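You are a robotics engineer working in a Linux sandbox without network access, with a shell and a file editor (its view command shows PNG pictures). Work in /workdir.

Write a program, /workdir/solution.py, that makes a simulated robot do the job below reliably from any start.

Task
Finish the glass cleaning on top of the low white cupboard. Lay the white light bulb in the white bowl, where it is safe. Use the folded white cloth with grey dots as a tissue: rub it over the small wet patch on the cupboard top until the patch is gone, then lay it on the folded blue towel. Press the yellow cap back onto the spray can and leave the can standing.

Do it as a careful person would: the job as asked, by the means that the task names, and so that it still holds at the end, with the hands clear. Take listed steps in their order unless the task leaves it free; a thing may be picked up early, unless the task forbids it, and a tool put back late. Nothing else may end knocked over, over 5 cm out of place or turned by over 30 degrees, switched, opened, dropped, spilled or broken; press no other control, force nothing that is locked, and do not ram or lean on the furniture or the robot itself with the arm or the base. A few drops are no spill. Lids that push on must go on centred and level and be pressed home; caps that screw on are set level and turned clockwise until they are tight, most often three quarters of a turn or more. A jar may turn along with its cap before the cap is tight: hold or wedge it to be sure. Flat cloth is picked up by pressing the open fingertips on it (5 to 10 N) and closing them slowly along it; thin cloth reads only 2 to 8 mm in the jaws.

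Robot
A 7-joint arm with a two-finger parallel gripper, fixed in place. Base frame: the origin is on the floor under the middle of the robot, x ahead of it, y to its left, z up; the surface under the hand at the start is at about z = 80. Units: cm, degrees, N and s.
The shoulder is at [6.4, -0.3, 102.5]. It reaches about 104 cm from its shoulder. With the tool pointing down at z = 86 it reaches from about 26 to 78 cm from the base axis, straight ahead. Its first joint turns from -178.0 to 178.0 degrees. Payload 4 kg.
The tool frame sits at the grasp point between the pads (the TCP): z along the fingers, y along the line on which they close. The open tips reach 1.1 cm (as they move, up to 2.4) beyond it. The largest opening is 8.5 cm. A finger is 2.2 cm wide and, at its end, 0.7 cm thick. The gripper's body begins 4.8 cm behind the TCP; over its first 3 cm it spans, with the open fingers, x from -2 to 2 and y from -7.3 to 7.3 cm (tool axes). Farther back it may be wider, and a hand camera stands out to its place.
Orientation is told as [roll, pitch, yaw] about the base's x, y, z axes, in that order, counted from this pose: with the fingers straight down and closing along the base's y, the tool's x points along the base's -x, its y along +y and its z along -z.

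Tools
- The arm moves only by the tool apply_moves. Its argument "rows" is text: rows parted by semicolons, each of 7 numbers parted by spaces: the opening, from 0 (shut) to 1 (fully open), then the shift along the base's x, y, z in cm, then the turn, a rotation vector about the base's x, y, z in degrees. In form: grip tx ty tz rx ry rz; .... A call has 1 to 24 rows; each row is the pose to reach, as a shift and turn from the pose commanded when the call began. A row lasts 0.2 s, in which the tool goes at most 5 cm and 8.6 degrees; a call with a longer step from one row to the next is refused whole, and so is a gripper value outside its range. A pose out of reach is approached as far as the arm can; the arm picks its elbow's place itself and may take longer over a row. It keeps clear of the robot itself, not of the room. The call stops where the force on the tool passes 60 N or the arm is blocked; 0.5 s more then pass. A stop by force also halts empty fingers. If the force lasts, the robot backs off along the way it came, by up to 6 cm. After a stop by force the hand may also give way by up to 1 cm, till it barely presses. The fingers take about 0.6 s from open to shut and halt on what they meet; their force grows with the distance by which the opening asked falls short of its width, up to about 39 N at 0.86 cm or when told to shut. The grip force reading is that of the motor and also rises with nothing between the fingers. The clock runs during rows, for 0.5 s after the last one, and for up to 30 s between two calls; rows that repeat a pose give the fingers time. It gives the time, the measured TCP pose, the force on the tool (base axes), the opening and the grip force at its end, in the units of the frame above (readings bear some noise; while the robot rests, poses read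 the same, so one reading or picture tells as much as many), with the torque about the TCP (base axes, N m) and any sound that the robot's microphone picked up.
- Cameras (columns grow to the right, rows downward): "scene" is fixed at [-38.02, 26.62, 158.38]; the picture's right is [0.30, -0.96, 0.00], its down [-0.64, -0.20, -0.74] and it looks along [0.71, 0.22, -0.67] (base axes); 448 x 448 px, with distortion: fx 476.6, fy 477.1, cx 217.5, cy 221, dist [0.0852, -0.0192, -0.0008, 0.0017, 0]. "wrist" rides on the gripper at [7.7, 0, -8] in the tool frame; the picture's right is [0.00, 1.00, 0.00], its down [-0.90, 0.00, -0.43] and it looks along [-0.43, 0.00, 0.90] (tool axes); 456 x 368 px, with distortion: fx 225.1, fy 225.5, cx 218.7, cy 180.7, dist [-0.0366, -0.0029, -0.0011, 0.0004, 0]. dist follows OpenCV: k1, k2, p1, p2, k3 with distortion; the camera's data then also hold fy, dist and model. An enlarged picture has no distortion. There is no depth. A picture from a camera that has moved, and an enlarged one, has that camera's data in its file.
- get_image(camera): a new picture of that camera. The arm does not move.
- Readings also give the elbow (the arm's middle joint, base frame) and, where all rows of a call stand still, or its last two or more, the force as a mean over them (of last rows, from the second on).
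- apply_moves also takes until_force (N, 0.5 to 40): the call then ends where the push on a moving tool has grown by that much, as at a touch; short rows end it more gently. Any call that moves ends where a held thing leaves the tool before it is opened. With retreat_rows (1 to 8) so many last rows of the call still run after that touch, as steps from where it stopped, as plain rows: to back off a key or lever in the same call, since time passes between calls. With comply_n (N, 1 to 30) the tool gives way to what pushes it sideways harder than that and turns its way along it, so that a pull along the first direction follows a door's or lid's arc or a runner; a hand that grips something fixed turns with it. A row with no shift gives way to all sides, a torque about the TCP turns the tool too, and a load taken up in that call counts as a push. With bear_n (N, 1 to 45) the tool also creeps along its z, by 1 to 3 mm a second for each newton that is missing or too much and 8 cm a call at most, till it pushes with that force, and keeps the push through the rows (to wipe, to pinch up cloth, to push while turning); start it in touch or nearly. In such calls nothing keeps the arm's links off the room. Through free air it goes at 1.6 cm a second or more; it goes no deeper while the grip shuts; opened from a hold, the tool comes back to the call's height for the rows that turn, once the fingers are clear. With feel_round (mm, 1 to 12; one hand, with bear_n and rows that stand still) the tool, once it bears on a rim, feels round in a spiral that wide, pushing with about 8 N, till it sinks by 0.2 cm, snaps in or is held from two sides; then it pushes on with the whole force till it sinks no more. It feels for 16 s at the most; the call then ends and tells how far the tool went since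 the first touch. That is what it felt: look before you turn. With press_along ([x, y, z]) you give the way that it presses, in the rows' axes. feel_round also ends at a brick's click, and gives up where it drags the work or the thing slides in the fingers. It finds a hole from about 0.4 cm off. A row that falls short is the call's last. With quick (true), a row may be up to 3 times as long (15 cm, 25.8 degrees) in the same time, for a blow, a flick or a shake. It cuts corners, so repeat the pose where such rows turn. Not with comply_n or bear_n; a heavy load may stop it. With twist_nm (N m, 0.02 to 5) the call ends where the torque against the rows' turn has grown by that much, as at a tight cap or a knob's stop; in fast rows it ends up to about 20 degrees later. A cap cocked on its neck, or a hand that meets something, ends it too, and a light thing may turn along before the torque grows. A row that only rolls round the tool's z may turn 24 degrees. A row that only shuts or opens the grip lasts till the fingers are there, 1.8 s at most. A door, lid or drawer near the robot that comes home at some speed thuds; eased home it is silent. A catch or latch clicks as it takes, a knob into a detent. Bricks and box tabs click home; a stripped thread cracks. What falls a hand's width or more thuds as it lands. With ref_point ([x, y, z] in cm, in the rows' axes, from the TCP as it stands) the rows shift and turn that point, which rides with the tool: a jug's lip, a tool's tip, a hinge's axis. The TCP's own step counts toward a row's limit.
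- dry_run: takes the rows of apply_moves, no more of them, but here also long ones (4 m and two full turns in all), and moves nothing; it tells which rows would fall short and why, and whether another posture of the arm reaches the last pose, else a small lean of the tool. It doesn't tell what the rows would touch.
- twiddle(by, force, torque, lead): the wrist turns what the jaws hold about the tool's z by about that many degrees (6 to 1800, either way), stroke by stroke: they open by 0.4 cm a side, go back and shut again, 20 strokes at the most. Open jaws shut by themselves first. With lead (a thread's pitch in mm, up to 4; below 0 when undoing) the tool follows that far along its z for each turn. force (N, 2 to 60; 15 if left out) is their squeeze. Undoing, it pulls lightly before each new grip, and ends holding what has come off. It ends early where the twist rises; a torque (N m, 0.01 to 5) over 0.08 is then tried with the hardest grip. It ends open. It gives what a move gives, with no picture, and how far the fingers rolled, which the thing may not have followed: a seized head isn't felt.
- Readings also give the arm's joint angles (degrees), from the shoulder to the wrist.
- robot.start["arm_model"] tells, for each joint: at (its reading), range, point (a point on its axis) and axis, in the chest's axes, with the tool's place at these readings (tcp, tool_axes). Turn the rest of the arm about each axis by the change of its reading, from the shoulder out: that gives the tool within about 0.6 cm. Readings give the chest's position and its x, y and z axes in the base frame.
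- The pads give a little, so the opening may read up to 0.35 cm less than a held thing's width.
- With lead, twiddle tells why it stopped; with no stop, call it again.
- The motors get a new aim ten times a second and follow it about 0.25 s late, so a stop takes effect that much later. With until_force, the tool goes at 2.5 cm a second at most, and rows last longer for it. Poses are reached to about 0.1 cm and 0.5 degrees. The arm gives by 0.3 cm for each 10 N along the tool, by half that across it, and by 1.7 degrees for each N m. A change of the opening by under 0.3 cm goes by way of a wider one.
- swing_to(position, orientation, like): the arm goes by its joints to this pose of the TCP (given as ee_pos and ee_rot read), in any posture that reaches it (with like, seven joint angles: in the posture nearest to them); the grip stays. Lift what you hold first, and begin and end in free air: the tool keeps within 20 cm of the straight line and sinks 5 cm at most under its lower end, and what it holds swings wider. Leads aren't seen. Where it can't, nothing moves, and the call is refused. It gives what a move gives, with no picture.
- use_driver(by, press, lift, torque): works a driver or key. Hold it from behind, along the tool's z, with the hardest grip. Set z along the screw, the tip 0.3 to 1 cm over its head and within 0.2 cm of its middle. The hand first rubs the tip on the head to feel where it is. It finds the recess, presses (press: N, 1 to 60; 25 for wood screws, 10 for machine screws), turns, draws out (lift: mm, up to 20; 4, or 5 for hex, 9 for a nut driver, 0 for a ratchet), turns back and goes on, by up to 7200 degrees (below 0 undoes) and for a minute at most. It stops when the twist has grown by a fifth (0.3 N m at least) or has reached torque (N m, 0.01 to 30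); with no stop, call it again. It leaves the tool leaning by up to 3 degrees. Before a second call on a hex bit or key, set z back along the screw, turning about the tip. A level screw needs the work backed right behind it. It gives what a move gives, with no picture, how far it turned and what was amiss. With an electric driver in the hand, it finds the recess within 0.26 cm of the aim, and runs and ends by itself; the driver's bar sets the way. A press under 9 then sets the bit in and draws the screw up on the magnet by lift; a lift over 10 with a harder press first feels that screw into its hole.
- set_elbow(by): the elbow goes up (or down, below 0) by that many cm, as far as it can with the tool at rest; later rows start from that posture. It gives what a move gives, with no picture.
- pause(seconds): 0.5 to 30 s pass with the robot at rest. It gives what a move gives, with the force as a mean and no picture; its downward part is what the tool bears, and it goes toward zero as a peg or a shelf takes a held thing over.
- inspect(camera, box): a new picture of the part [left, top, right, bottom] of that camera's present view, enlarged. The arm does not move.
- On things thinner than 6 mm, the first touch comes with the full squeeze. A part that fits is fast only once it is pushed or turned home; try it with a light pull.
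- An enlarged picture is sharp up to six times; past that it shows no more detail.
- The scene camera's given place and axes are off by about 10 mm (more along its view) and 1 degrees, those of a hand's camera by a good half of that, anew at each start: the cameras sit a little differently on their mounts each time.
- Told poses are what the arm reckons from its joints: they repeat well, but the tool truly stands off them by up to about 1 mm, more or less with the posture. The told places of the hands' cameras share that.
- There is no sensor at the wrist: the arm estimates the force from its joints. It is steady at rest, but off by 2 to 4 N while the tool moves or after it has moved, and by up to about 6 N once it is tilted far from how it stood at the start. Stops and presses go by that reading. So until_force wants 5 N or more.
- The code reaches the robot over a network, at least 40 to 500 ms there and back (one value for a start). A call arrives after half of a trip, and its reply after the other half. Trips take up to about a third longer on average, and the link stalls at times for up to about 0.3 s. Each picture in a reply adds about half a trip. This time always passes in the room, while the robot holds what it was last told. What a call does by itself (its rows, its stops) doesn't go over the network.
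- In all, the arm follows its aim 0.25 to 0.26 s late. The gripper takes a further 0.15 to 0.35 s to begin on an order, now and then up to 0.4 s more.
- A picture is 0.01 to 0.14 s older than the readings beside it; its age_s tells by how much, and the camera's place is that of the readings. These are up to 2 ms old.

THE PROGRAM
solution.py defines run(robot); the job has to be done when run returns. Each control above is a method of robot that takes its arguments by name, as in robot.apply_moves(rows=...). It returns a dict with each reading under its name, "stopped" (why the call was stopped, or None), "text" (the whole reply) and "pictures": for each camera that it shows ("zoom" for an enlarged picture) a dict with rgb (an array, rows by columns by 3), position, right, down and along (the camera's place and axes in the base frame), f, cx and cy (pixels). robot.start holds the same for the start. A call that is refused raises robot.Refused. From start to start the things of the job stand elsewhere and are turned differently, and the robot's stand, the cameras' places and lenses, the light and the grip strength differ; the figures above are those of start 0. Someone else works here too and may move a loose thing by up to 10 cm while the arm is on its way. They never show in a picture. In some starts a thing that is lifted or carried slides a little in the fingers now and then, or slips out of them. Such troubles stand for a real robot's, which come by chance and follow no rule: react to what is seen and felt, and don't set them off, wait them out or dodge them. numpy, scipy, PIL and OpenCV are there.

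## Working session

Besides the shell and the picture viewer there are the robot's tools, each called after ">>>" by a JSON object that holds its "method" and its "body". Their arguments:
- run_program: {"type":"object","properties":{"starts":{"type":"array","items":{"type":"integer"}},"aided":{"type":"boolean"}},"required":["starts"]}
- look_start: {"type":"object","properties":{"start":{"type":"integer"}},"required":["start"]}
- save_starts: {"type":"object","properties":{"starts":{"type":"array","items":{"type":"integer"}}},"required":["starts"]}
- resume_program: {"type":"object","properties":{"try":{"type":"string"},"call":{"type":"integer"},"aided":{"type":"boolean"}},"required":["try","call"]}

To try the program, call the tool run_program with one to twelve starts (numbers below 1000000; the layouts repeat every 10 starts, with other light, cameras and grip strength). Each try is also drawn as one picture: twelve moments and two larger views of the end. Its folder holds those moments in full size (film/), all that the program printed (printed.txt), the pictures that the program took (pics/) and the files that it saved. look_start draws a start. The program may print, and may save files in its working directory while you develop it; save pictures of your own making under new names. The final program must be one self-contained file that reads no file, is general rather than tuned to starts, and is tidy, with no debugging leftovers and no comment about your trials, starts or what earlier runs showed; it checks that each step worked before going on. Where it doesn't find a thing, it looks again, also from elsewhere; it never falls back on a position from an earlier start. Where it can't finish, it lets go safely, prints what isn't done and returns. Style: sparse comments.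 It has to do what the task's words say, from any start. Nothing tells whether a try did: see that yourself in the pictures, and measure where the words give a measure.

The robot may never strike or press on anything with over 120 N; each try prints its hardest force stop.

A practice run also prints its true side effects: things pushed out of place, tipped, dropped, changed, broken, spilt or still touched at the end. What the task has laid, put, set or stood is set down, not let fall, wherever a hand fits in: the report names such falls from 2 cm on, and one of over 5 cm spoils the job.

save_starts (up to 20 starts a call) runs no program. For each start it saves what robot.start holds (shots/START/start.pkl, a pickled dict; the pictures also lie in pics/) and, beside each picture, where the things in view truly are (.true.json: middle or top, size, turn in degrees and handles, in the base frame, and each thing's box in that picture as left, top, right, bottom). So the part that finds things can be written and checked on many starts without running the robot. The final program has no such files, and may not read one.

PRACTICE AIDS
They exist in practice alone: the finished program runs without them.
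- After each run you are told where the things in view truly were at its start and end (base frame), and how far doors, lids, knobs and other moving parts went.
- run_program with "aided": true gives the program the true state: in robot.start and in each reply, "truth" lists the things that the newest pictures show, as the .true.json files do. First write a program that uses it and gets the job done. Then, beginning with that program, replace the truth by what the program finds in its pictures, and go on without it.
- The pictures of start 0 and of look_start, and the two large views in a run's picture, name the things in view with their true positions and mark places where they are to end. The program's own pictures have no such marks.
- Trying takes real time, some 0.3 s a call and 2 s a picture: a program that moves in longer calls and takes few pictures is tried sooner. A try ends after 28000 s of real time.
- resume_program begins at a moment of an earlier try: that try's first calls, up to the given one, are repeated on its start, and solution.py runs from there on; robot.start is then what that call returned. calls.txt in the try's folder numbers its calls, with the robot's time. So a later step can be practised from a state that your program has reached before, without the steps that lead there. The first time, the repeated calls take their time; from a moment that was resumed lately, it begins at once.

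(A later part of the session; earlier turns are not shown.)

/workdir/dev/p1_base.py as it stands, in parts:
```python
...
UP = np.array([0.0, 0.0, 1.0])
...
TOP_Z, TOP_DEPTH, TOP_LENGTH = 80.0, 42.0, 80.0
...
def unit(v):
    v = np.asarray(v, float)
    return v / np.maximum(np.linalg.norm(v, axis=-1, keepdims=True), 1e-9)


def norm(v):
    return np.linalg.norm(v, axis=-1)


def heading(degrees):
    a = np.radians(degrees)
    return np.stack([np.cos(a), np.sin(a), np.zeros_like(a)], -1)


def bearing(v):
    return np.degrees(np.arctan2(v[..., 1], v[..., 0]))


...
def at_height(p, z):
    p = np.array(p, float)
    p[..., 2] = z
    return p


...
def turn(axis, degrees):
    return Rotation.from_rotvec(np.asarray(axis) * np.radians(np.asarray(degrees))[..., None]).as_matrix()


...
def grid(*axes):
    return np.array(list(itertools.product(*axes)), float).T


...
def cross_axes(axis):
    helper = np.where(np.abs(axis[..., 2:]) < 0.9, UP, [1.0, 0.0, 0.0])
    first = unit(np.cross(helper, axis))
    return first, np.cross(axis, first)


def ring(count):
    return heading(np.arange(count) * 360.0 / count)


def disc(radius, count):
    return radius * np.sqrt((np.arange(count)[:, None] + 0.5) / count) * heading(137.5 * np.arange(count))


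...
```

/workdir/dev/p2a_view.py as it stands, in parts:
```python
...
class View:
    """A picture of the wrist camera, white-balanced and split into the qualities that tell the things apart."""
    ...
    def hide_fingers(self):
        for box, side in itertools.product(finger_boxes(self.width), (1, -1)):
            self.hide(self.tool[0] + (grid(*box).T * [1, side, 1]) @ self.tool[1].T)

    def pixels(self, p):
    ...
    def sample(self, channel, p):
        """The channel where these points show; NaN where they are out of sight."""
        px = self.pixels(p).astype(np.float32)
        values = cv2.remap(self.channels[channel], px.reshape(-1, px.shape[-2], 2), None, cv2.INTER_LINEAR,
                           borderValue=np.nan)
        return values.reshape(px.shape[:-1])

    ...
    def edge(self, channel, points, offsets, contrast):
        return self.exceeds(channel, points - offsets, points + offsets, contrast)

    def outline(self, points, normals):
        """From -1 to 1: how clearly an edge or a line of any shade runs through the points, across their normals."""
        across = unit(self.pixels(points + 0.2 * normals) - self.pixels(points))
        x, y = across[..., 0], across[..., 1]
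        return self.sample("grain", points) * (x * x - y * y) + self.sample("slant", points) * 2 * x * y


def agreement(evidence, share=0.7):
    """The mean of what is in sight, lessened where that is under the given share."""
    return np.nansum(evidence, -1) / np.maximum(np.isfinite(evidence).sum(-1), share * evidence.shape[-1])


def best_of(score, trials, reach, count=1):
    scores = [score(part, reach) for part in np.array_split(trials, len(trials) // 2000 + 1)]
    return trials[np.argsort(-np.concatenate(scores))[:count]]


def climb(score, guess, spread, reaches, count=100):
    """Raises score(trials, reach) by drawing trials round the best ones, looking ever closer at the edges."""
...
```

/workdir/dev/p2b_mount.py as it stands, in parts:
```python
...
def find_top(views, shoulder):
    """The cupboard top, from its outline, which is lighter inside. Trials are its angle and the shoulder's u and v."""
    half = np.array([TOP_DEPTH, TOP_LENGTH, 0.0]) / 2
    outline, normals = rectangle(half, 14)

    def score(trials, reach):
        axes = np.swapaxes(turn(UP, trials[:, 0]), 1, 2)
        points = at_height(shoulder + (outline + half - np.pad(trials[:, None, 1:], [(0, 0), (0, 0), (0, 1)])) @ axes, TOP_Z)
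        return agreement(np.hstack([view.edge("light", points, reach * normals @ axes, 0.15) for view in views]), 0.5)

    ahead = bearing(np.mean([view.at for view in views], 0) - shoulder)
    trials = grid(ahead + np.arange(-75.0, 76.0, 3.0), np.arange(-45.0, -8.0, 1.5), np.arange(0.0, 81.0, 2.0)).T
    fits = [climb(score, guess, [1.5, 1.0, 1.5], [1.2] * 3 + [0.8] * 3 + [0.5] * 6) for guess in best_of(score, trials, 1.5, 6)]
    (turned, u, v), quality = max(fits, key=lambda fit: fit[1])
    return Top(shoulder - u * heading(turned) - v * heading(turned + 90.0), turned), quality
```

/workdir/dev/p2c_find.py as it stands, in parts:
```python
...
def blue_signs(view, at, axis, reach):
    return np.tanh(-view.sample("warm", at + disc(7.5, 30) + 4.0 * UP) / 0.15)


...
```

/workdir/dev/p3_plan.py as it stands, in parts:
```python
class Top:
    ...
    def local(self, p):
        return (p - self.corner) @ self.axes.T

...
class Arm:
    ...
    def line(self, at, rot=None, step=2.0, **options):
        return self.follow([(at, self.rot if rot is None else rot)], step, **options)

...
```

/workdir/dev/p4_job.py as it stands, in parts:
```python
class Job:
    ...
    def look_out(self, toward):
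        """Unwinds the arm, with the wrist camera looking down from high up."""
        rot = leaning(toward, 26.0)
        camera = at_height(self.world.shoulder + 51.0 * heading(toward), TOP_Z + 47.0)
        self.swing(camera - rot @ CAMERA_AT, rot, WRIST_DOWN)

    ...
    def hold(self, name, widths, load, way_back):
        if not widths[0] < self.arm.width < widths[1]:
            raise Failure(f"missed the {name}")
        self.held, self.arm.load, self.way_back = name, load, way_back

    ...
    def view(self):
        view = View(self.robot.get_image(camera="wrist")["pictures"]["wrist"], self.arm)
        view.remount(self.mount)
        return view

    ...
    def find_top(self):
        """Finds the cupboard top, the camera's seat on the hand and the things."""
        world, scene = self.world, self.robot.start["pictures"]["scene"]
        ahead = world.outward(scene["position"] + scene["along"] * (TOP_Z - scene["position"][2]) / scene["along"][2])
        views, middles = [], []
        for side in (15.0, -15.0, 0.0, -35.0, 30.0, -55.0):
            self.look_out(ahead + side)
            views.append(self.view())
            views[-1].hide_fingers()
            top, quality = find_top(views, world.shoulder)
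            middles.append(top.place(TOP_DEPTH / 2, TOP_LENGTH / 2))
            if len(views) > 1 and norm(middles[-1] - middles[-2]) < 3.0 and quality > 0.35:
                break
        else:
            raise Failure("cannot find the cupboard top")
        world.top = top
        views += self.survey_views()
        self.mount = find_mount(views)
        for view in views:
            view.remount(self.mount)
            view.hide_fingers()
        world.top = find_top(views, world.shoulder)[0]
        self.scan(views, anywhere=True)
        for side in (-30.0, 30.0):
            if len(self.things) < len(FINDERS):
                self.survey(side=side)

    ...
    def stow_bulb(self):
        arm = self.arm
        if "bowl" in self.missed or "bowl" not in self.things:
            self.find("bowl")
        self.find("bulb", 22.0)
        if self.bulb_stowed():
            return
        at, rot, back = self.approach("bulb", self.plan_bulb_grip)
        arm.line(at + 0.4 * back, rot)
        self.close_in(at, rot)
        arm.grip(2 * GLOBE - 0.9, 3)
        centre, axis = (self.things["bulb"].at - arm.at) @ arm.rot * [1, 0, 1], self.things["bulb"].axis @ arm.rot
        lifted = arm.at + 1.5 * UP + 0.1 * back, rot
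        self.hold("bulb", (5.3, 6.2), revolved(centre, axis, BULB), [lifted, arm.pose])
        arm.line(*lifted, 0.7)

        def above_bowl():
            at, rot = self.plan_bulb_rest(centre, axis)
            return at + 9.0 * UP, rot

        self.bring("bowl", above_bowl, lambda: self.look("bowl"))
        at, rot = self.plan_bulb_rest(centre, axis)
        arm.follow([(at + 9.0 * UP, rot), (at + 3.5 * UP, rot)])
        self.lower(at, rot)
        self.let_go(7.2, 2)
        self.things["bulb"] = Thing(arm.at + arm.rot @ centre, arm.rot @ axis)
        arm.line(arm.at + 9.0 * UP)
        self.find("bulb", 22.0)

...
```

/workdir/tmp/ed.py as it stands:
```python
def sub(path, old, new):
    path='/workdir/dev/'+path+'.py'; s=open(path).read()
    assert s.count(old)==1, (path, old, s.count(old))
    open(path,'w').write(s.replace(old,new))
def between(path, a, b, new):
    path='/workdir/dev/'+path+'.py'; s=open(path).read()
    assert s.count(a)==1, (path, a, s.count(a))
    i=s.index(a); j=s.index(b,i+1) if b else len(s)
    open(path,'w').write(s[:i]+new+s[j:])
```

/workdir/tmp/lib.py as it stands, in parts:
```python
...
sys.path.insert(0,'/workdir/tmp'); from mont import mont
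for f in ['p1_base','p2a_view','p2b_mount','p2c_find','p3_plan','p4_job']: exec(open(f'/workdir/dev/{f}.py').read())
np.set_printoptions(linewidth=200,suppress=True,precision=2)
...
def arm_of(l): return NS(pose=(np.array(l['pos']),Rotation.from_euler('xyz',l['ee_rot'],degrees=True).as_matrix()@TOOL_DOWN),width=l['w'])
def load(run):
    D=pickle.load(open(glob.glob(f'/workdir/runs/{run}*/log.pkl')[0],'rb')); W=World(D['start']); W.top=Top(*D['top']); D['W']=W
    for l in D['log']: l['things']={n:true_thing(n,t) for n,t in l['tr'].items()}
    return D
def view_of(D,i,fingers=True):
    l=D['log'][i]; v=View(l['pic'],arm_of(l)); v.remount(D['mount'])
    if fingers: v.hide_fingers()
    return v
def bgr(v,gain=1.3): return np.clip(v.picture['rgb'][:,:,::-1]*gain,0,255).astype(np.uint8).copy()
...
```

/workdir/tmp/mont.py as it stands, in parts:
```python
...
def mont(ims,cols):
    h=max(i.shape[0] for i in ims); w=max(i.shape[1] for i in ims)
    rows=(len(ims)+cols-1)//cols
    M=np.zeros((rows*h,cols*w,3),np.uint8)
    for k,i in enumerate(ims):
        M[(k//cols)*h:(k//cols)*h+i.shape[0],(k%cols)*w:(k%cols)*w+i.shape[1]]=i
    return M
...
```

View /workdir/tmp/a.png

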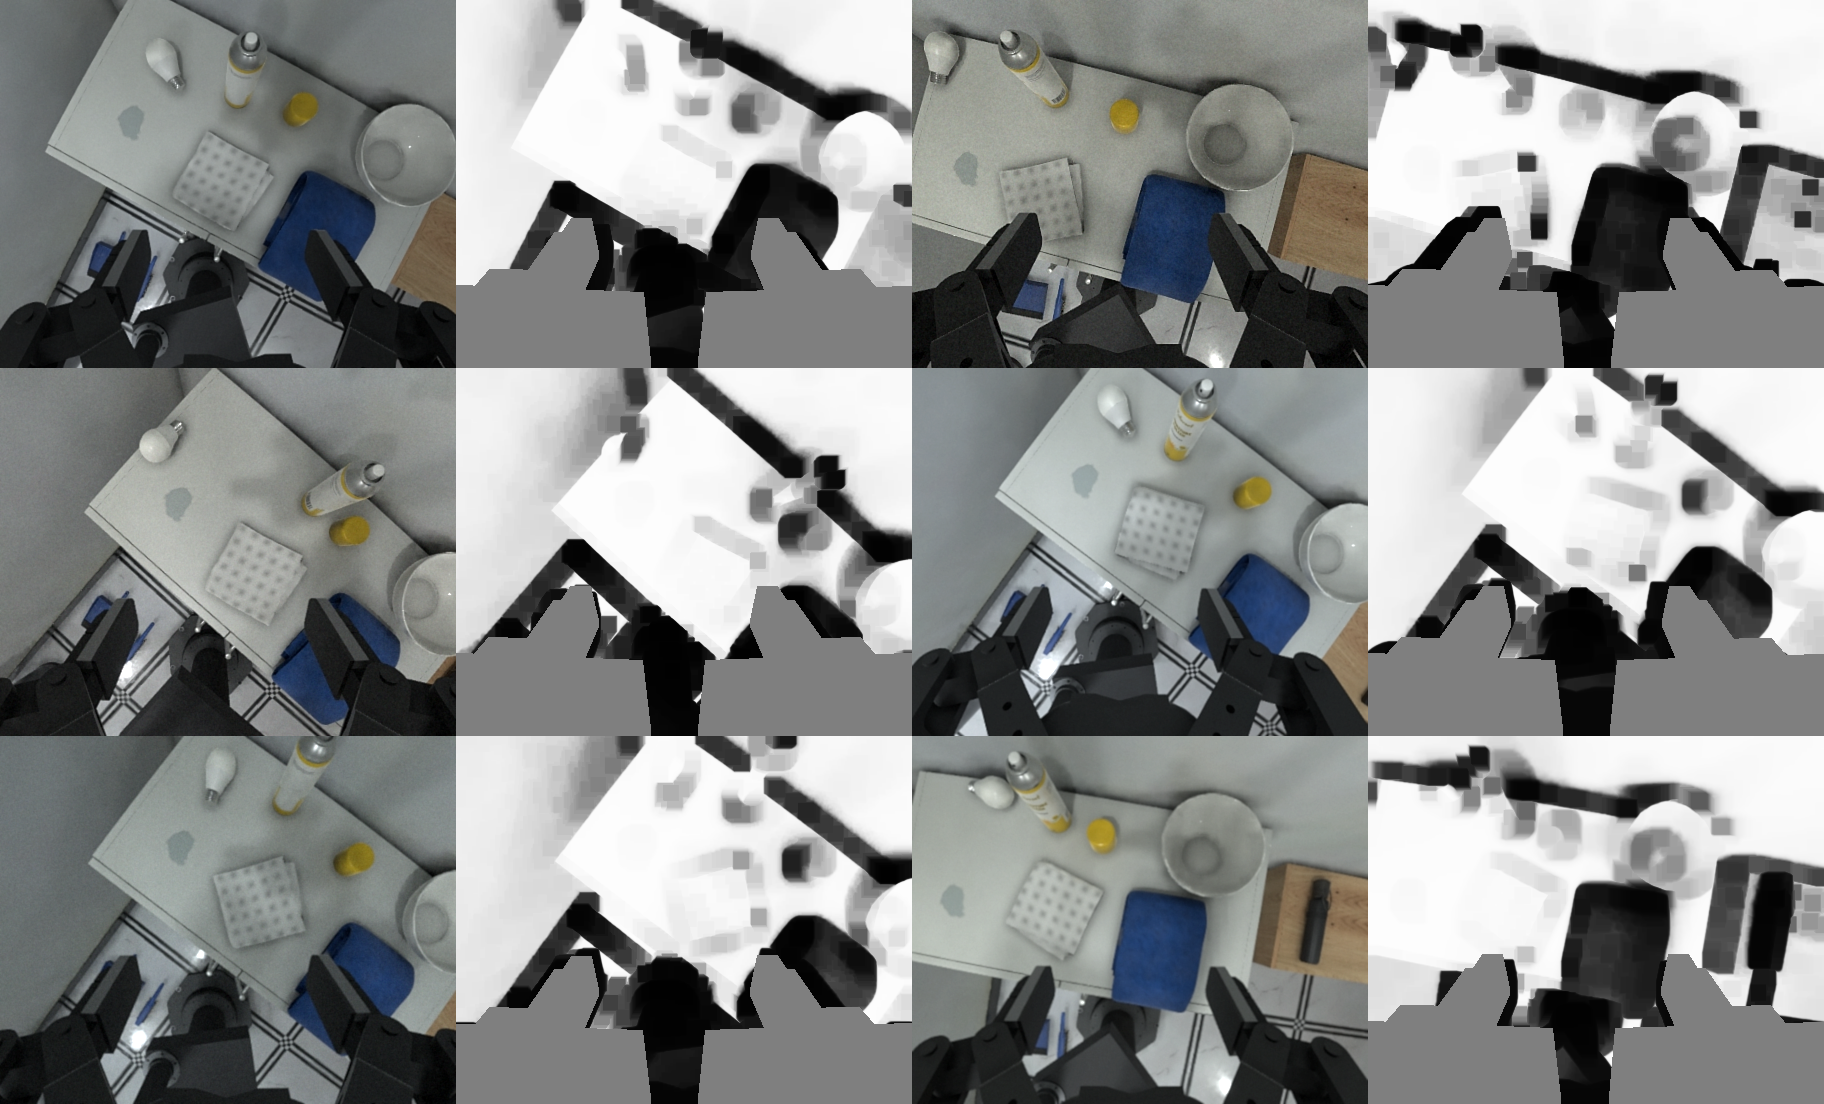

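```bash
cd /workdir && export OMP_NUM_THREADS=1 && cp -r dev dev_bak2 && cat > tmp/e.py <<'E'
exec(open('/workdir/tmp/ed.py').read())
sub('p2b_mount','''    """The cupboard top, from its outline, which is lighter inside. Trials are its angle and the shoulder's u and v."""''',
 '''    """The light top round the blue towel, from its outline. Trials are its angle and the shoulder's u and v."""''')
sub('p2b_mount','''    ahead = bearing(np.mean([view.at for view in views], 0) - shoulder)
    trials = grid(ahead + np.arange(-75.0, 76.0, 3.0), np.arange(-45.0, -8.0, 1.5), np.arange(0.0, 81.0, 2.0)).T
''','''    spots = at_height(shoulder + disc(90.0, 2000), TOP_Z)
    towel = spots[np.argmax(sum(agreement(blue_signs(view, spots[:, None], UP, 0.0)) for view in views))] - shoulder
    trials = grid(bearing(towel) + np.arange(-75.0, 76.0, 3.0), np.arange(-45.0, -8.0, 1.5), np.arange(0.0, 81.0, 2.0)).T
    trials = trials[(np.abs((towel @ turn(UP, trials[:, 0]))[:, :2] + trials[:, 1:] - half[:2]) < half[:2] - 2.0).all(1)]
''')
sub('p4_job','''        for side in (15.0, -15.0, 0.0, -35.0, 30.0, -55.0):
            self.look_out(ahead + side)
''','''        for side in (-5.0, -35.0, -20.0, 10.0, -55.0, 25.0):
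            self.look_out(min(ahead, 80.0) + side)
''')
sub('p4_job','''self.hold("bulb", (5.3, 6.2)''','''self.hold("bulb", (5.3, 6.7)''')
E
python tmp/e.py; cat > tmp/g5.py <<'E'
exec(open('/workdir/tmp/lib.py').read())
for d in sorted(glob.glob('runs/021_*')+glob.glob('runs/019_*')):
    run=d.split('/')[-1]; D=load(run); W=D['W']; out=[]; vs=[]
    for i in (0,1):
        l=D['log'][i]; v=View(l['pic'],arm_of(l)); v.hide_fingers(); vs.append(v)
    for w in ([vs[0]],[vs[1]],vs):
        t,q=find_top(w,W.shoulder); out.append('%5.1f %5.1f q%.2f |'%(t.angle,norm(t.corner-W.top.corner),q))
    print(run,*out,flush=True)
E
time python tmp/g5.py
```

```text
019_start101  44.4   0.7 q0.70 |  44.4   0.5 q0.66 |  44.3   0.8 q0.68 |
019_start102  44.8  58.7 q0.73 | 135.8  10.1 q0.59 |  44.8  58.7 q0.82 |
019_start104   0.2   0.3 q0.91 |  -1.3   4.2 q0.44 |  -1.2  16.3 q0.32 |
019_start105  44.1   1.6 q0.64 |  43.8   1.5 q0.40 |  44.2   1.5 q0.52 |
019_start106  45.4   0.9 q0.78 |  46.6   8.9 q0.42 |  45.5   1.0 q0.82 |
019_start107  44.3   1.2 q0.57 |  43.6   1.8 q0.83 |  44.4   1.2 q0.53 |
021_start110  45.0   0.8 q0.64 |  44.1  10.1 q0.55 |  44.4   0.3 q0.63 |
021_start111  45.7   0.8 q0.87 |  44.8   0.7 q0.72 |  45.8   0.9 q0.75 |
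021_start112  44.0   1.7 q0.49 |  44.0   1.5 q0.52 |  44.1   1.6 q0.48 |
021_start113  44.3   1.0 q0.76 |  44.6   0.4 q0.82 |  44.7   0.4 q0.76 |
021_start114  88.8  49.8 q0.57 |   0.3   0.6 q0.70 |  -0.2   1.1 q0.73 |
021_start115  45.1   0.8 q0.88 |  44.3   0.6 q0.72 |  44.4   0.2 q0.72 |
021_start116  45.2   0.7 q0.77 |  45.1   0.6 q0.76 |  45.1   0.6 q0.76 |
021_start117  44.1   0.8 q0.66 |  44.8   0.7 q0.67 |  44.9   0.7 q0.63 |
021_start118  46.0   1.5 q0.89 |  46.0   1.3 q0.78 |  46.1   1.5 q0.82 |
021_start119   0.3   0.4 q0.86 |   0.8   0.7 q0.66 |   0.5   0.8 q0.68 |
021_start127  45.5   0.7 q0.67 |  45.0   0.3 q0.64 |  45.1   0.3 q0.62 |
021_start129  -0.5   0.9 q0.91 |  -0.4   1.1 q0.75 |  -0.5   1.1 q0.79 |
real	0m20.760s
user	0m19.476s
sys	0m2.583s
```

```bash
cd /workdir && export OMP_NUM_THREADS=1 && cat > tmp/g6.py <<'E'
exec(open('/workdir/tmp/lib.py').read())
ims=[]
for d in sorted(glob.glob('runs/021_*')+glob.glob('runs/019_*')):
    run=d.split('/')[-1]; D=load(run); W=D['W']; out=[]; vs=[]
    for i in (0,1):
        l=D['log'][i]; v=View(l['pic'],arm_of(l)); v.hide_fingers(); vs.append(v)
    spots = at_height(W.shoulder + disc(90.0, 2000), TOP_Z)
    for w in ([vs[0]],[vs[1]],vs):
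        s=sum(agreement(blue_signs(view, spots[:, None], UP, 0.0)) for view in w); k=np.argmax(s)
        out.append(f'{W.top.local(spots[k])[:2].round(0)} {s[k]:.2f} |')
    if run[-3:] in('102','104','114','106'): ims+=[bgr(v) for v in vs]
    print(run,*out,flush=True)
cv2.imwrite('tmp/a.png',mont(ims,4))
E
python tmp/g6.py
```

```text
019_start101 [17. 22.] 0.89 | [11. 21.] 1.00 | [17. 22.] 1.83 |
019_start102 [-19.  32.] 0.99 | [23. 47.] 0.28 | [-19.  32.] 0.99 |
019_start104 [21. 23.] 0.30 | [52. 60.] 0.23 | [52. 60.] 0.38 |
019_start105 [17. 21.] 0.87 | [ 8. 19.] 0.94 | [17. 21.] 1.76 |
019_start106 [15. 20.] 0.90 | [48. 58.] 0.19 | [15. 20.] 0.90 |
019_start107 [11. 21.] 0.99 | [19. 24.] 0.58 | [17. 22.] 1.47 |
021_start110 [14. 25.] 0.87 | [16. 21.] 0.99 | [14. 25.] 1.72 |
021_start111 [18. 22.] 0.75 | [14. 24.] 0.97 | [18. 22.] 1.64 |
021_start112 [ 6. 29.] 0.63 | [ 9. 26.] 0.81 | [ 9. 26.] 1.37 |
021_start113 [16. 21.] 0.94 | [11. 22.] 0.99 | [16. 21.] 1.93 |
021_start114 [-15.  62.] 0.43 | [ 9. 23.] 0.95 | [16. 24.] 0.96 |
021_start115 [18. 22.] 0.83 | [11. 22.] 0.99 | [18. 22.] 1.75 |
021_start116 [17. 22.] 0.93 | [15. 20.] 0.99 | [15. 20.] 1.88 |
021_start117 [17. 22.] 0.89 | [13. 23.] 0.98 | [17. 22.] 1.80 |
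021_start118 [20. 19.] 0.62 | [12. 23.] 0.97 | [18. 23.] 1.45 |
021_start119 [19. 26.] 0.58 | [11. 24.] 0.90 | [17. 24.] 1.29 |
021_start127 [15. 20.] 0.94 | [ 8. 20.] 0.96 | [15. 20.] 1.89 |
021_start129 [17. 24.] 0.79 | [12. 20.] 0.98 | [17. 24.] 1.67 |
```

View /workdir/tmp/a.png

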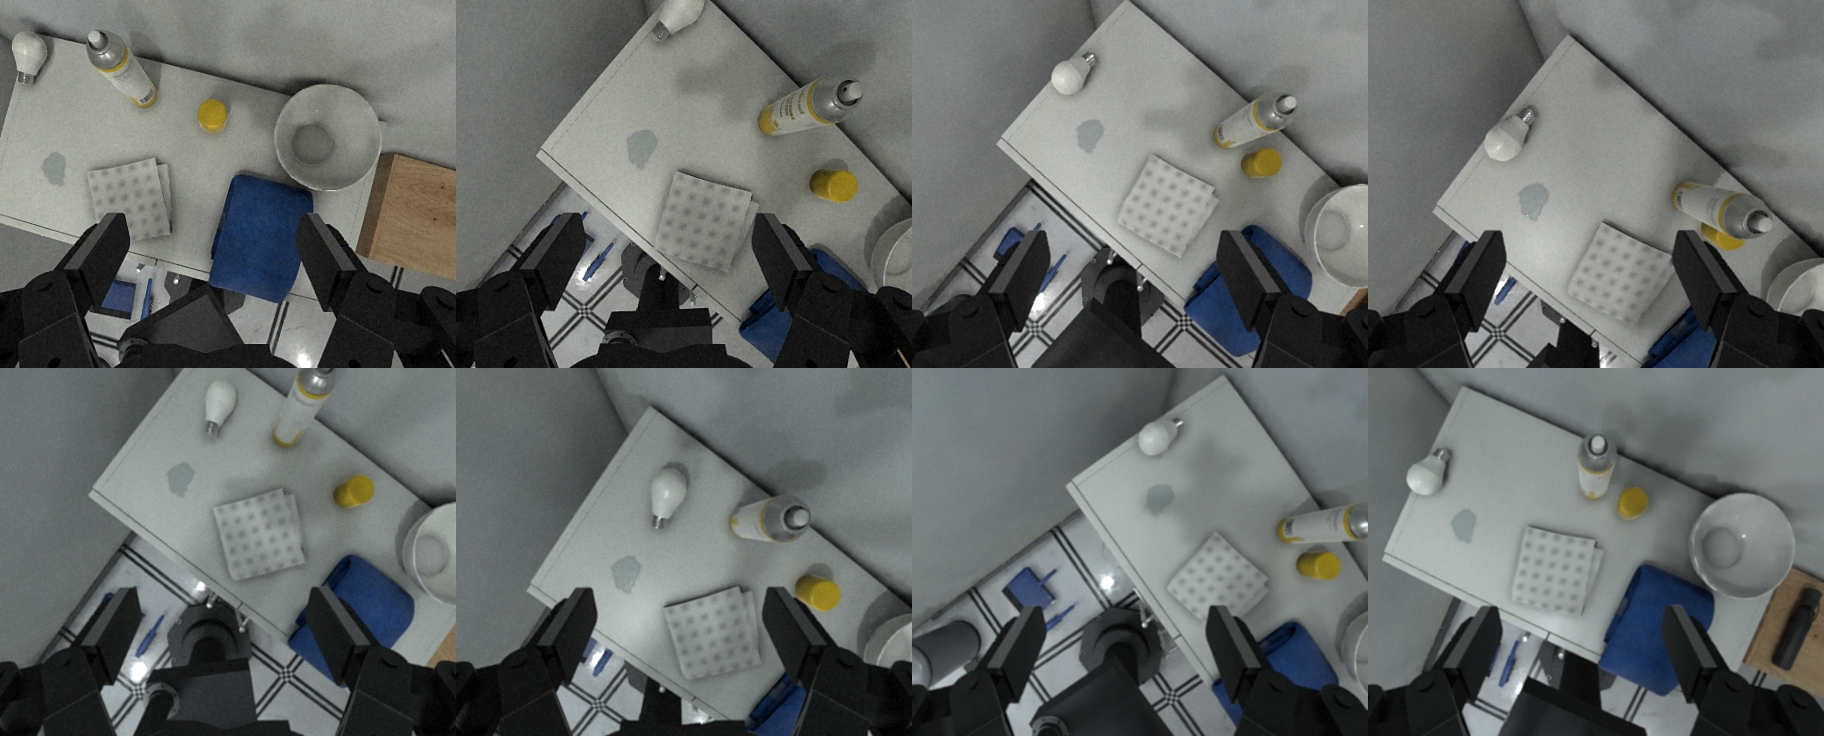

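```bash
cd /workdir && export OMP_NUM_THREADS=1 && cat > tmp/e.py <<'E'
exec(open('/workdir/tmp/ed.py').read())
sub('p2b_mount','''    towel = spots[np.argmax(sum(agreement(blue_signs(view, spots[:, None], UP, 0.0)) for view in views))] - shoulder
''','''    blue = np.max([agreement(blue_signs(view, spots[:, None], UP, 0.0)) for view in views], 0)
    towel = spots[np.argmax(blue)] - shoulder
''')
sub('p2b_mount','''turned), quality''','''turned), quality * (blue.max() > 0.6)''')
E
python tmp/e.py; python tmp/g5.py; cat dev/x_wall.py; python - <<'E'
import pickle
D=pickle.load(open('/workdir/runs/018_start50/log.pkl','rb'))
print(D['log'][3]['truth'])
E
```

```text
019_start101  44.4   0.7 q0.70 |  44.4   0.5 q0.66 |  44.3   0.8 q0.68 |
019_start102  44.8  58.7 q0.73 | 135.8  10.1 q0.00 |  44.8  58.7 q0.82 |
019_start104   0.2   0.3 q0.00 |  -1.3   4.2 q0.00 |  -0.0   0.2 q0.00 |
019_start105  44.1   1.6 q0.64 |  43.8   1.5 q0.40 |  44.1   1.6 q0.52 |
019_start106  45.4   0.9 q0.78 |  46.6   8.9 q0.00 |  45.5   1.0 q0.82 |
019_start107  44.3   1.2 q0.57 |  43.6   1.8 q0.00 |  44.4   1.2 q0.53 |
021_start110  45.0   0.8 q0.64 |  44.1  10.1 q0.55 |  44.4   0.3 q0.63 |
021_start111  45.7   0.8 q0.87 |  44.8   0.7 q0.72 |  45.6   0.6 q0.75 |
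021_start112  44.0   1.7 q0.49 |  44.0   1.5 q0.52 |  44.1   1.6 q0.48 |
021_start113  44.3   1.0 q0.76 |  44.6   0.4 q0.82 |  44.8   0.4 q0.76 |
021_start114  88.8  49.8 q0.00 |   0.3   0.6 q0.70 |  -0.2   1.1 q0.73 |
021_start115  45.1   0.8 q0.88 |  44.3   0.6 q0.72 |  44.4   0.2 q0.72 |
021_start116  45.2   0.7 q0.77 |  45.1   0.6 q0.76 |  45.1   0.6 q0.76 |
021_start117  44.1   0.8 q0.66 |  44.8   0.7 q0.67 |  44.9   0.7 q0.63 |
021_start118  46.0   1.5 q0.89 |  46.0   1.3 q0.78 |  46.1   1.5 q0.82 |
021_start119   0.3   0.4 q0.00 |   0.8   0.7 q0.66 |   0.5   0.8 q0.68 |
021_start127  45.5   0.7 q0.67 |  45.0   0.3 q0.64 |  45.1   0.3 q0.62 |
021_start129  -0.5   0.9 q0.91 |  -0.4   1.1 q0.75 |  -0.5   1.1 q0.79 |

def run(robot):
    SPY[0]=robot=Spy(robot); robot.job=job=Dev(robot)
    try:
        job.find_top(); T=true_top(robot.tr); arm=job.arm
        print('top err',T.local(job.world.top.corner),job.world.top.angle-T.angle)
        rot=leaning(T.angle,65.0); job.travel(T.place(36.,26.,106.),rot); arm.grip(0.)
        arm.line(T.place(38.,26.,106.),rot)
        print(arm.line(T.place(47.,26.,106.),rot,0.15,until_force=5.0))
        p=T.local(arm.at+hand_points(0.)@arm.rot.T); print('TCP',T.local(arm.at),'max u',p[:,0].max(),robot.last['wrist_force'])
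        arm.line(T.place(34.,26.,106.),rot)
    finally: robot.save()
[{'name': 'light bulb', 'centre': [19.3, 75.4, 82.9], 'size': [10.5, 5.8, 5.8], 'yaw': -150.0, 'tilt': 0, 'foot_top_z': [80.0, 85.8]}, {'name': 'serving bowl', 'centre': [52.5, 39.8, 84.0], 'size': [19.0, 18.7, 8.0], 'yaw': -135.0, 'tilt': 0, 'foot_top_z': [80.0, 88.0]}, {'name': 'folded cleaning cloth', 'centre': [14.8, 46.1, 81.0], 'size': [16.1, 16.8, 2.0], 'yaw': 112.0, 'tilt': 0, 'foot_top_z': [79.9, 82.1]}, {'name': 'folded hand towel', 'centre': [33.2, 29.0, 82.7], 'size': [23.8, 17.6, 5.5], 'yaw': -135.0, 'tilt': 0, 'foot_top_z': [79.0, 86.3]}, {'name': 'furniture polish can', 'centre': [22.7, 64.7, 89.7], 'size': [5.7, 5.7, 19.5], 'yaw': -100.0, 'tilt': 0, 'foot_top_z': [80.0, 99.5]}, {'name': 'lid', 'centre': [37.5, 54.4, 82.6], 'size': [5.7, 5.7, 5.2], 'yaw': -135.0, 'tilt': 0, 'foot_top_z': [80.0, 85.2]}]
```

```bash
cd /workdir && export OMP_NUM_THREADS=1 && cat > tmp/capm.py <<'E'
exec(open('/workdir/tmp/lib.py').read())
PROF=[2.5,2.68,-2.6,2.85]
def cap2(view, at, axis, reach, P=None):
    h1,r1,h0,r0=PROF if P is None else P
    first, second = cross_axes(axis)
    spokes = ring(24)[:, :1] * first + ring(24)[:, 1:2] * second
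    signs=[]
    for h,r in ((h1,r1),(h0,r0)):
        rim = at + h*axis + r*spokes; end=np.sign(h)*axis
        sight = view.at - rim
        side, face = (sight*spokes).sum(-1,keepdims=True), (sight*end).sum(-1,keepdims=True)
        out = unit(np.abs(face)*spokes + np.abs(side)*end)
        signs.append(np.where((side*face)[...,0]<0, view.edge("warm", rim, reach*out, 0.2), np.nan))
    toward = view.at - at; toward = toward - (toward*axis).sum(-1,keepdims=True)*axis
    c = 2.8/np.maximum(norm(toward)[...,None],1e-6)
    part=np.linspace(0.08,0.92,6)[:,None]
    for s in (1,-1):
        n = c*unit(toward) + s*np.sqrt(np.maximum(1-c*c,0))*np.cross(axis,unit(toward))
        e=view.edge("warm", at+(h0+part*(h1-h0))*axis+(r0+part*(r1-r0))*n, reach*n, 0.2)
        signs.append(np.where(c[...,0]<0.5,e,np.nan))
    return np.concatenate(signs,-1)
def fitcap(view,c,rise,yaws=None,P=None,last=0.07):
    def score(t,reach):
        axis=heading(t[:,2])*(rise==0)+rise*UP
        return agreement(cap2(view,at_height(t,82.6+0.2*(rise==0))[:,None],axis[:,None],reach,P),0.35)
    ys=np.arange(0,360,10.) if yaws is None else yaws
    g=best_of(score,grid(c[0]+np.arange(-1,1.1,.25),c[1]+np.arange(-1,1.1,.25),ys if rise==0 else [0]).T,0.25)[0]
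    return climb(score,g,[0.2,0.2,4.0],[0.25,0.2,0.15,0.12,0.1,0.08]+[last]*4)
E
cat > tmp/g7.py <<'E'
exec(open('/workdir/tmp/capm.py').read())
for a in sys.argv[1:]:
    run,_,idx=a.partition(':'); D=load(run); top=D['W'].top
    for i in ([j for x in idx.split(',') for j in (range(int(x.split('-')[0]),int(x.split('-')[-1])+1))] if idx else range(len(D['log']))):
        if i>=len(D['log']): continue
        l=D['log'][i]
        f=max([f for f in l['fits'] if f[0]=='cap'],key=lambda f:f[-1],default=None)
        if f is None or f[-1]<0.5 or f[4][2]>84: continue
        v=view_of(D,i); dist=norm(v.at-f[4])
        if not idx and dist>30: continue
        up,dn,ly=(fitcap(v,f[4],r) for r in (1,-1,0)); fl=fitcap(v,f[4],0,ly[0][2]+180+np.array([-5,0,5]))
        print(run[-3:],i,'d%.0f'%dist,'old %.2f up %.2f down %.2f lying %.2f flipped %.2f'%(f[-1],up[1],dn[1],ly[1],fl[1]),'yaw %.0f'%((ly[0][2]-top.angle)%360),top.local(ly[0])[:2].round(2))
E
python tmp/g7.py 021_start116:2-4,23-45 021_start110 021_start111 021_start112 021_start114 021_start119
```

```text
116 2 d45 old 0.93 up 0.57 down 0.54 lying 0.45 flipped 0.43 yaw 55 [32.95 36.22]
116 3 d46 old 0.89 up 0.48 down 0.46 lying 0.38 flipped 0.40 yaw 141 [32.83 36.55]
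116 4 d48 old 0.87 up 0.52 down 0.49 lying 0.46 flipped 0.45 yaw 275 [33.09 36.22]
116 23 d22 old 0.99 up 0.78 down 0.65 lying 0.36 flipped 0.35 yaw 70 [33.2  36.28]
116 24 d21 old 1.00 up 0.85 down 0.62 lying 0.35 flipped 0.35 yaw 131 [32.92 36.4 ]
116 25 d24 old 0.91 up 0.48 down 0.51 lying 0.76 flipped 0.72 yaw 61 [37.75 42.13]
116 26 d21 old 0.85 up 0.44 down 0.41 lying 0.67 flipped 0.64 yaw 62 [37.59 42.02]
116 27 d22 old 0.89 up 0.45 down 0.46 lying 0.63 flipped 0.66 yaw 243 [38.04 41.99]
116 28 d21 old 0.86 up 0.44 down 0.40 lying 0.64 flipped 0.66 yaw 243 [37.95 41.97]
116 29 d22 old 0.89 up 0.46 down 0.47 lying 0.64 flipped 0.66 yaw 245 [37.93 42.27]
116 30 d21 old 0.83 up 0.43 down 0.39 lying 0.65 flipped 0.67 yaw 245 [37.83 42.27]
116 31 d49 old 0.82 up 0.41 down 0.41 lying 0.59 flipped 0.57 yaw 67 [37.92 42.68]
116 32 d46 old 0.60 up 0.40 down 0.38 lying 0.55 flipped 0.54 yaw 68 [38.07 42.43]
116 33 d46 old 0.60 up 0.31 down 0.31 lying 0.47 flipped 0.46 yaw 248 [37.96 42.1 ]
116 34 d22 old 0.90 up 0.48 down 0.45 lying 0.66 flipped 0.67 yaw 247 [37.85 42.46]
116 35 d21 old 0.88 up 0.46 down 0.40 lying 0.70 flipped 0.68 yaw 68 [37.78 42.59]
116 36 d22 old 0.90 up 0.47 down 0.47 lying 0.67 flipped 0.66 yaw 68 [37.67 42.94]
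116 37 d21 old 0.88 up 0.49 down 0.42 lying 0.71 flipped 0.69 yaw 67 [37.58 42.88]
116 38 d22 old 0.91 up 0.48 down 0.48 lying 0.65 flipped 0.67 yaw 248 [37.81 42.89]
116 39 d21 old 0.88 up 0.48 down 0.39 lying 0.70 flipped 0.68 yaw 68 [37.71 42.99]
116 40 d22 old 0.88 up 0.47 down 0.48 lying 0.63 flipped 0.66 yaw 247 [38.03 43.01]
116 41 d21 old 0.87 up 0.47 down 0.39 lying 0.70 flipped 0.68 yaw 68 [37.93 43.09]
116 42 d49 old 0.83 up 0.40 down 0.40 lying 0.58 flipped 0.56 yaw 68 [38.33 43.1 ]
116 43 d46 old 0.60 up 0.38 down 0.37 lying 0.53 flipped 0.53 yaw 249 [38.43 42.77]
116 44 d46 old 0.63 up 0.31 down 0.31 lying 0.46 flipped 0.44 yaw 247 [38.3  42.46]
110 22 d24 old 0.99 up 0.77 down 0.69 lying 0.37 flipped 0.36 yaw 58 [33.32 35.92]
110 23 d23 old 0.99 up 0.82 down 0.63 lying 0.35 flipped 0.35 yaw 319 [33.19 36.05]
111 7 d27 old 0.79 up 0.59 down 0.55 lying 0.47 flipped 0.47 yaw 123 [33.54 36.68]
111 21 d23 old 0.99 up 0.76 down 0.65 lying 0.38 flipped 0.37 yaw 343 [33.42 36.81]
111 22 d22 old 1.00 up 0.82 down 0.65 lying 0.37 flipped 0.36 yaw 147 [33.29 36.56]
112 27 d24 old 0.99 up 0.78 down 0.71 lying 0.36 flipped 0.35 yaw 62 [32.7  35.86]
112 28 d23 old 1.00 up 0.84 down 0.71 lying 0.34 flipped 0.35 yaw 48 [32.54 36.05]
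114 22 d23 old 0.99 up 0.75 down 0.65 lying 0.35 flipped 0.34 yaw 64 [33.03 35.88]
114 23 d22 old 1.00 up 0.84 down 0.70 lying 0.36 flipped 0.36 yaw 80 [32.8  36.06]
119 27 d23 old 0.99 up 0.77 down 0.66 lying 0.37 flipped 0.36 yaw 62 [33.03 36.19]
119 28 d22 old 1.00 up 0.84 down 0.65 lying 0.36 flipped 0.36 yaw 149 [32.82 36.26]
```

```bash
cd /workdir && export OMP_NUM_THREADS=1 && cat > tmp/g8.py <<'E'
exec(open('/workdir/tmp/capm.py').read())
D=load('021_start116'); top=D['W'].top; ims=[]
for i in (25,26,27,35):
    l=D['log'][i]; f=max([f for f in l['fits'] if f[0]=='cap'],key=lambda f:f[-1]); v=view_of(D,i)
    t,q=fitcap(v,f[4],0,top.angle+np.arange(50,80,5.))
    at=at_height(t,82.8); axis=heading(t[2])
    # rectify onto the plane through the axis that faces the camera
    side=unit(np.cross(axis,at-v.at)); a=np.arange(-4,4,0.01); A,B=np.meshgrid(a,a)
    P=at+A[...,None]*axis+B[...,None]*side
    im=cv2.remap(np.clip(v.raw['warm']*300+60,0,255).astype(np.uint8),v.pixels(P).astype(np.float32),None,cv2.INTER_CUBIC)
    im=cv2.cvtColor(im,cv2.COLOR_GRAY2BGR)
    for r in (2.85,-2.85): cv2.line(im,(0,int(400+r*100)),(800,int(400+r*100)),(0,0,255),1)
    for r in (2.6,-2.6): cv2.line(im,(int(400+r*100),0),(int(400+r*100),800),(0,0,255),1)
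    ims.append(im)
    w=v.sample('warm',P); 
    for s in (-2.2,-1.5,-0.5,0.5,1.5,2.0,2.3):
        col=w[:,int(400+100*s)]; lo=np.flatnonzero(col>0.5*np.median(col[130:200]))[0]; hi=np.flatnonzero(col>0.5*np.median(col[600:670]))[-1]
        print('%.1f:%.2f'%(s,(hi-lo)/200),end=' ')
    print()
cv2.imwrite('tmp/a.png',mont(ims,2))
E
python tmp/g8.py
```

```text
-2.2:2.83 -1.5:2.77 -0.5:2.77 0.5:2.73 1.5:2.71 2.0:2.69 2.3:2.70 
-2.2:2.81 -1.5:2.80 -0.5:2.79 0.5:2.77 1.5:2.73 2.0:2.69 2.3:2.69 
-2.2:2.77 -1.5:2.78 -0.5:2.75 0.5:2.75 1.5:2.75 2.0:2.71 2.3:2.71 
-2.2:2.79 -1.5:2.75 -0.5:2.75 0.5:2.73 1.5:2.72 2.0:2.69 2.3:2.70 
```

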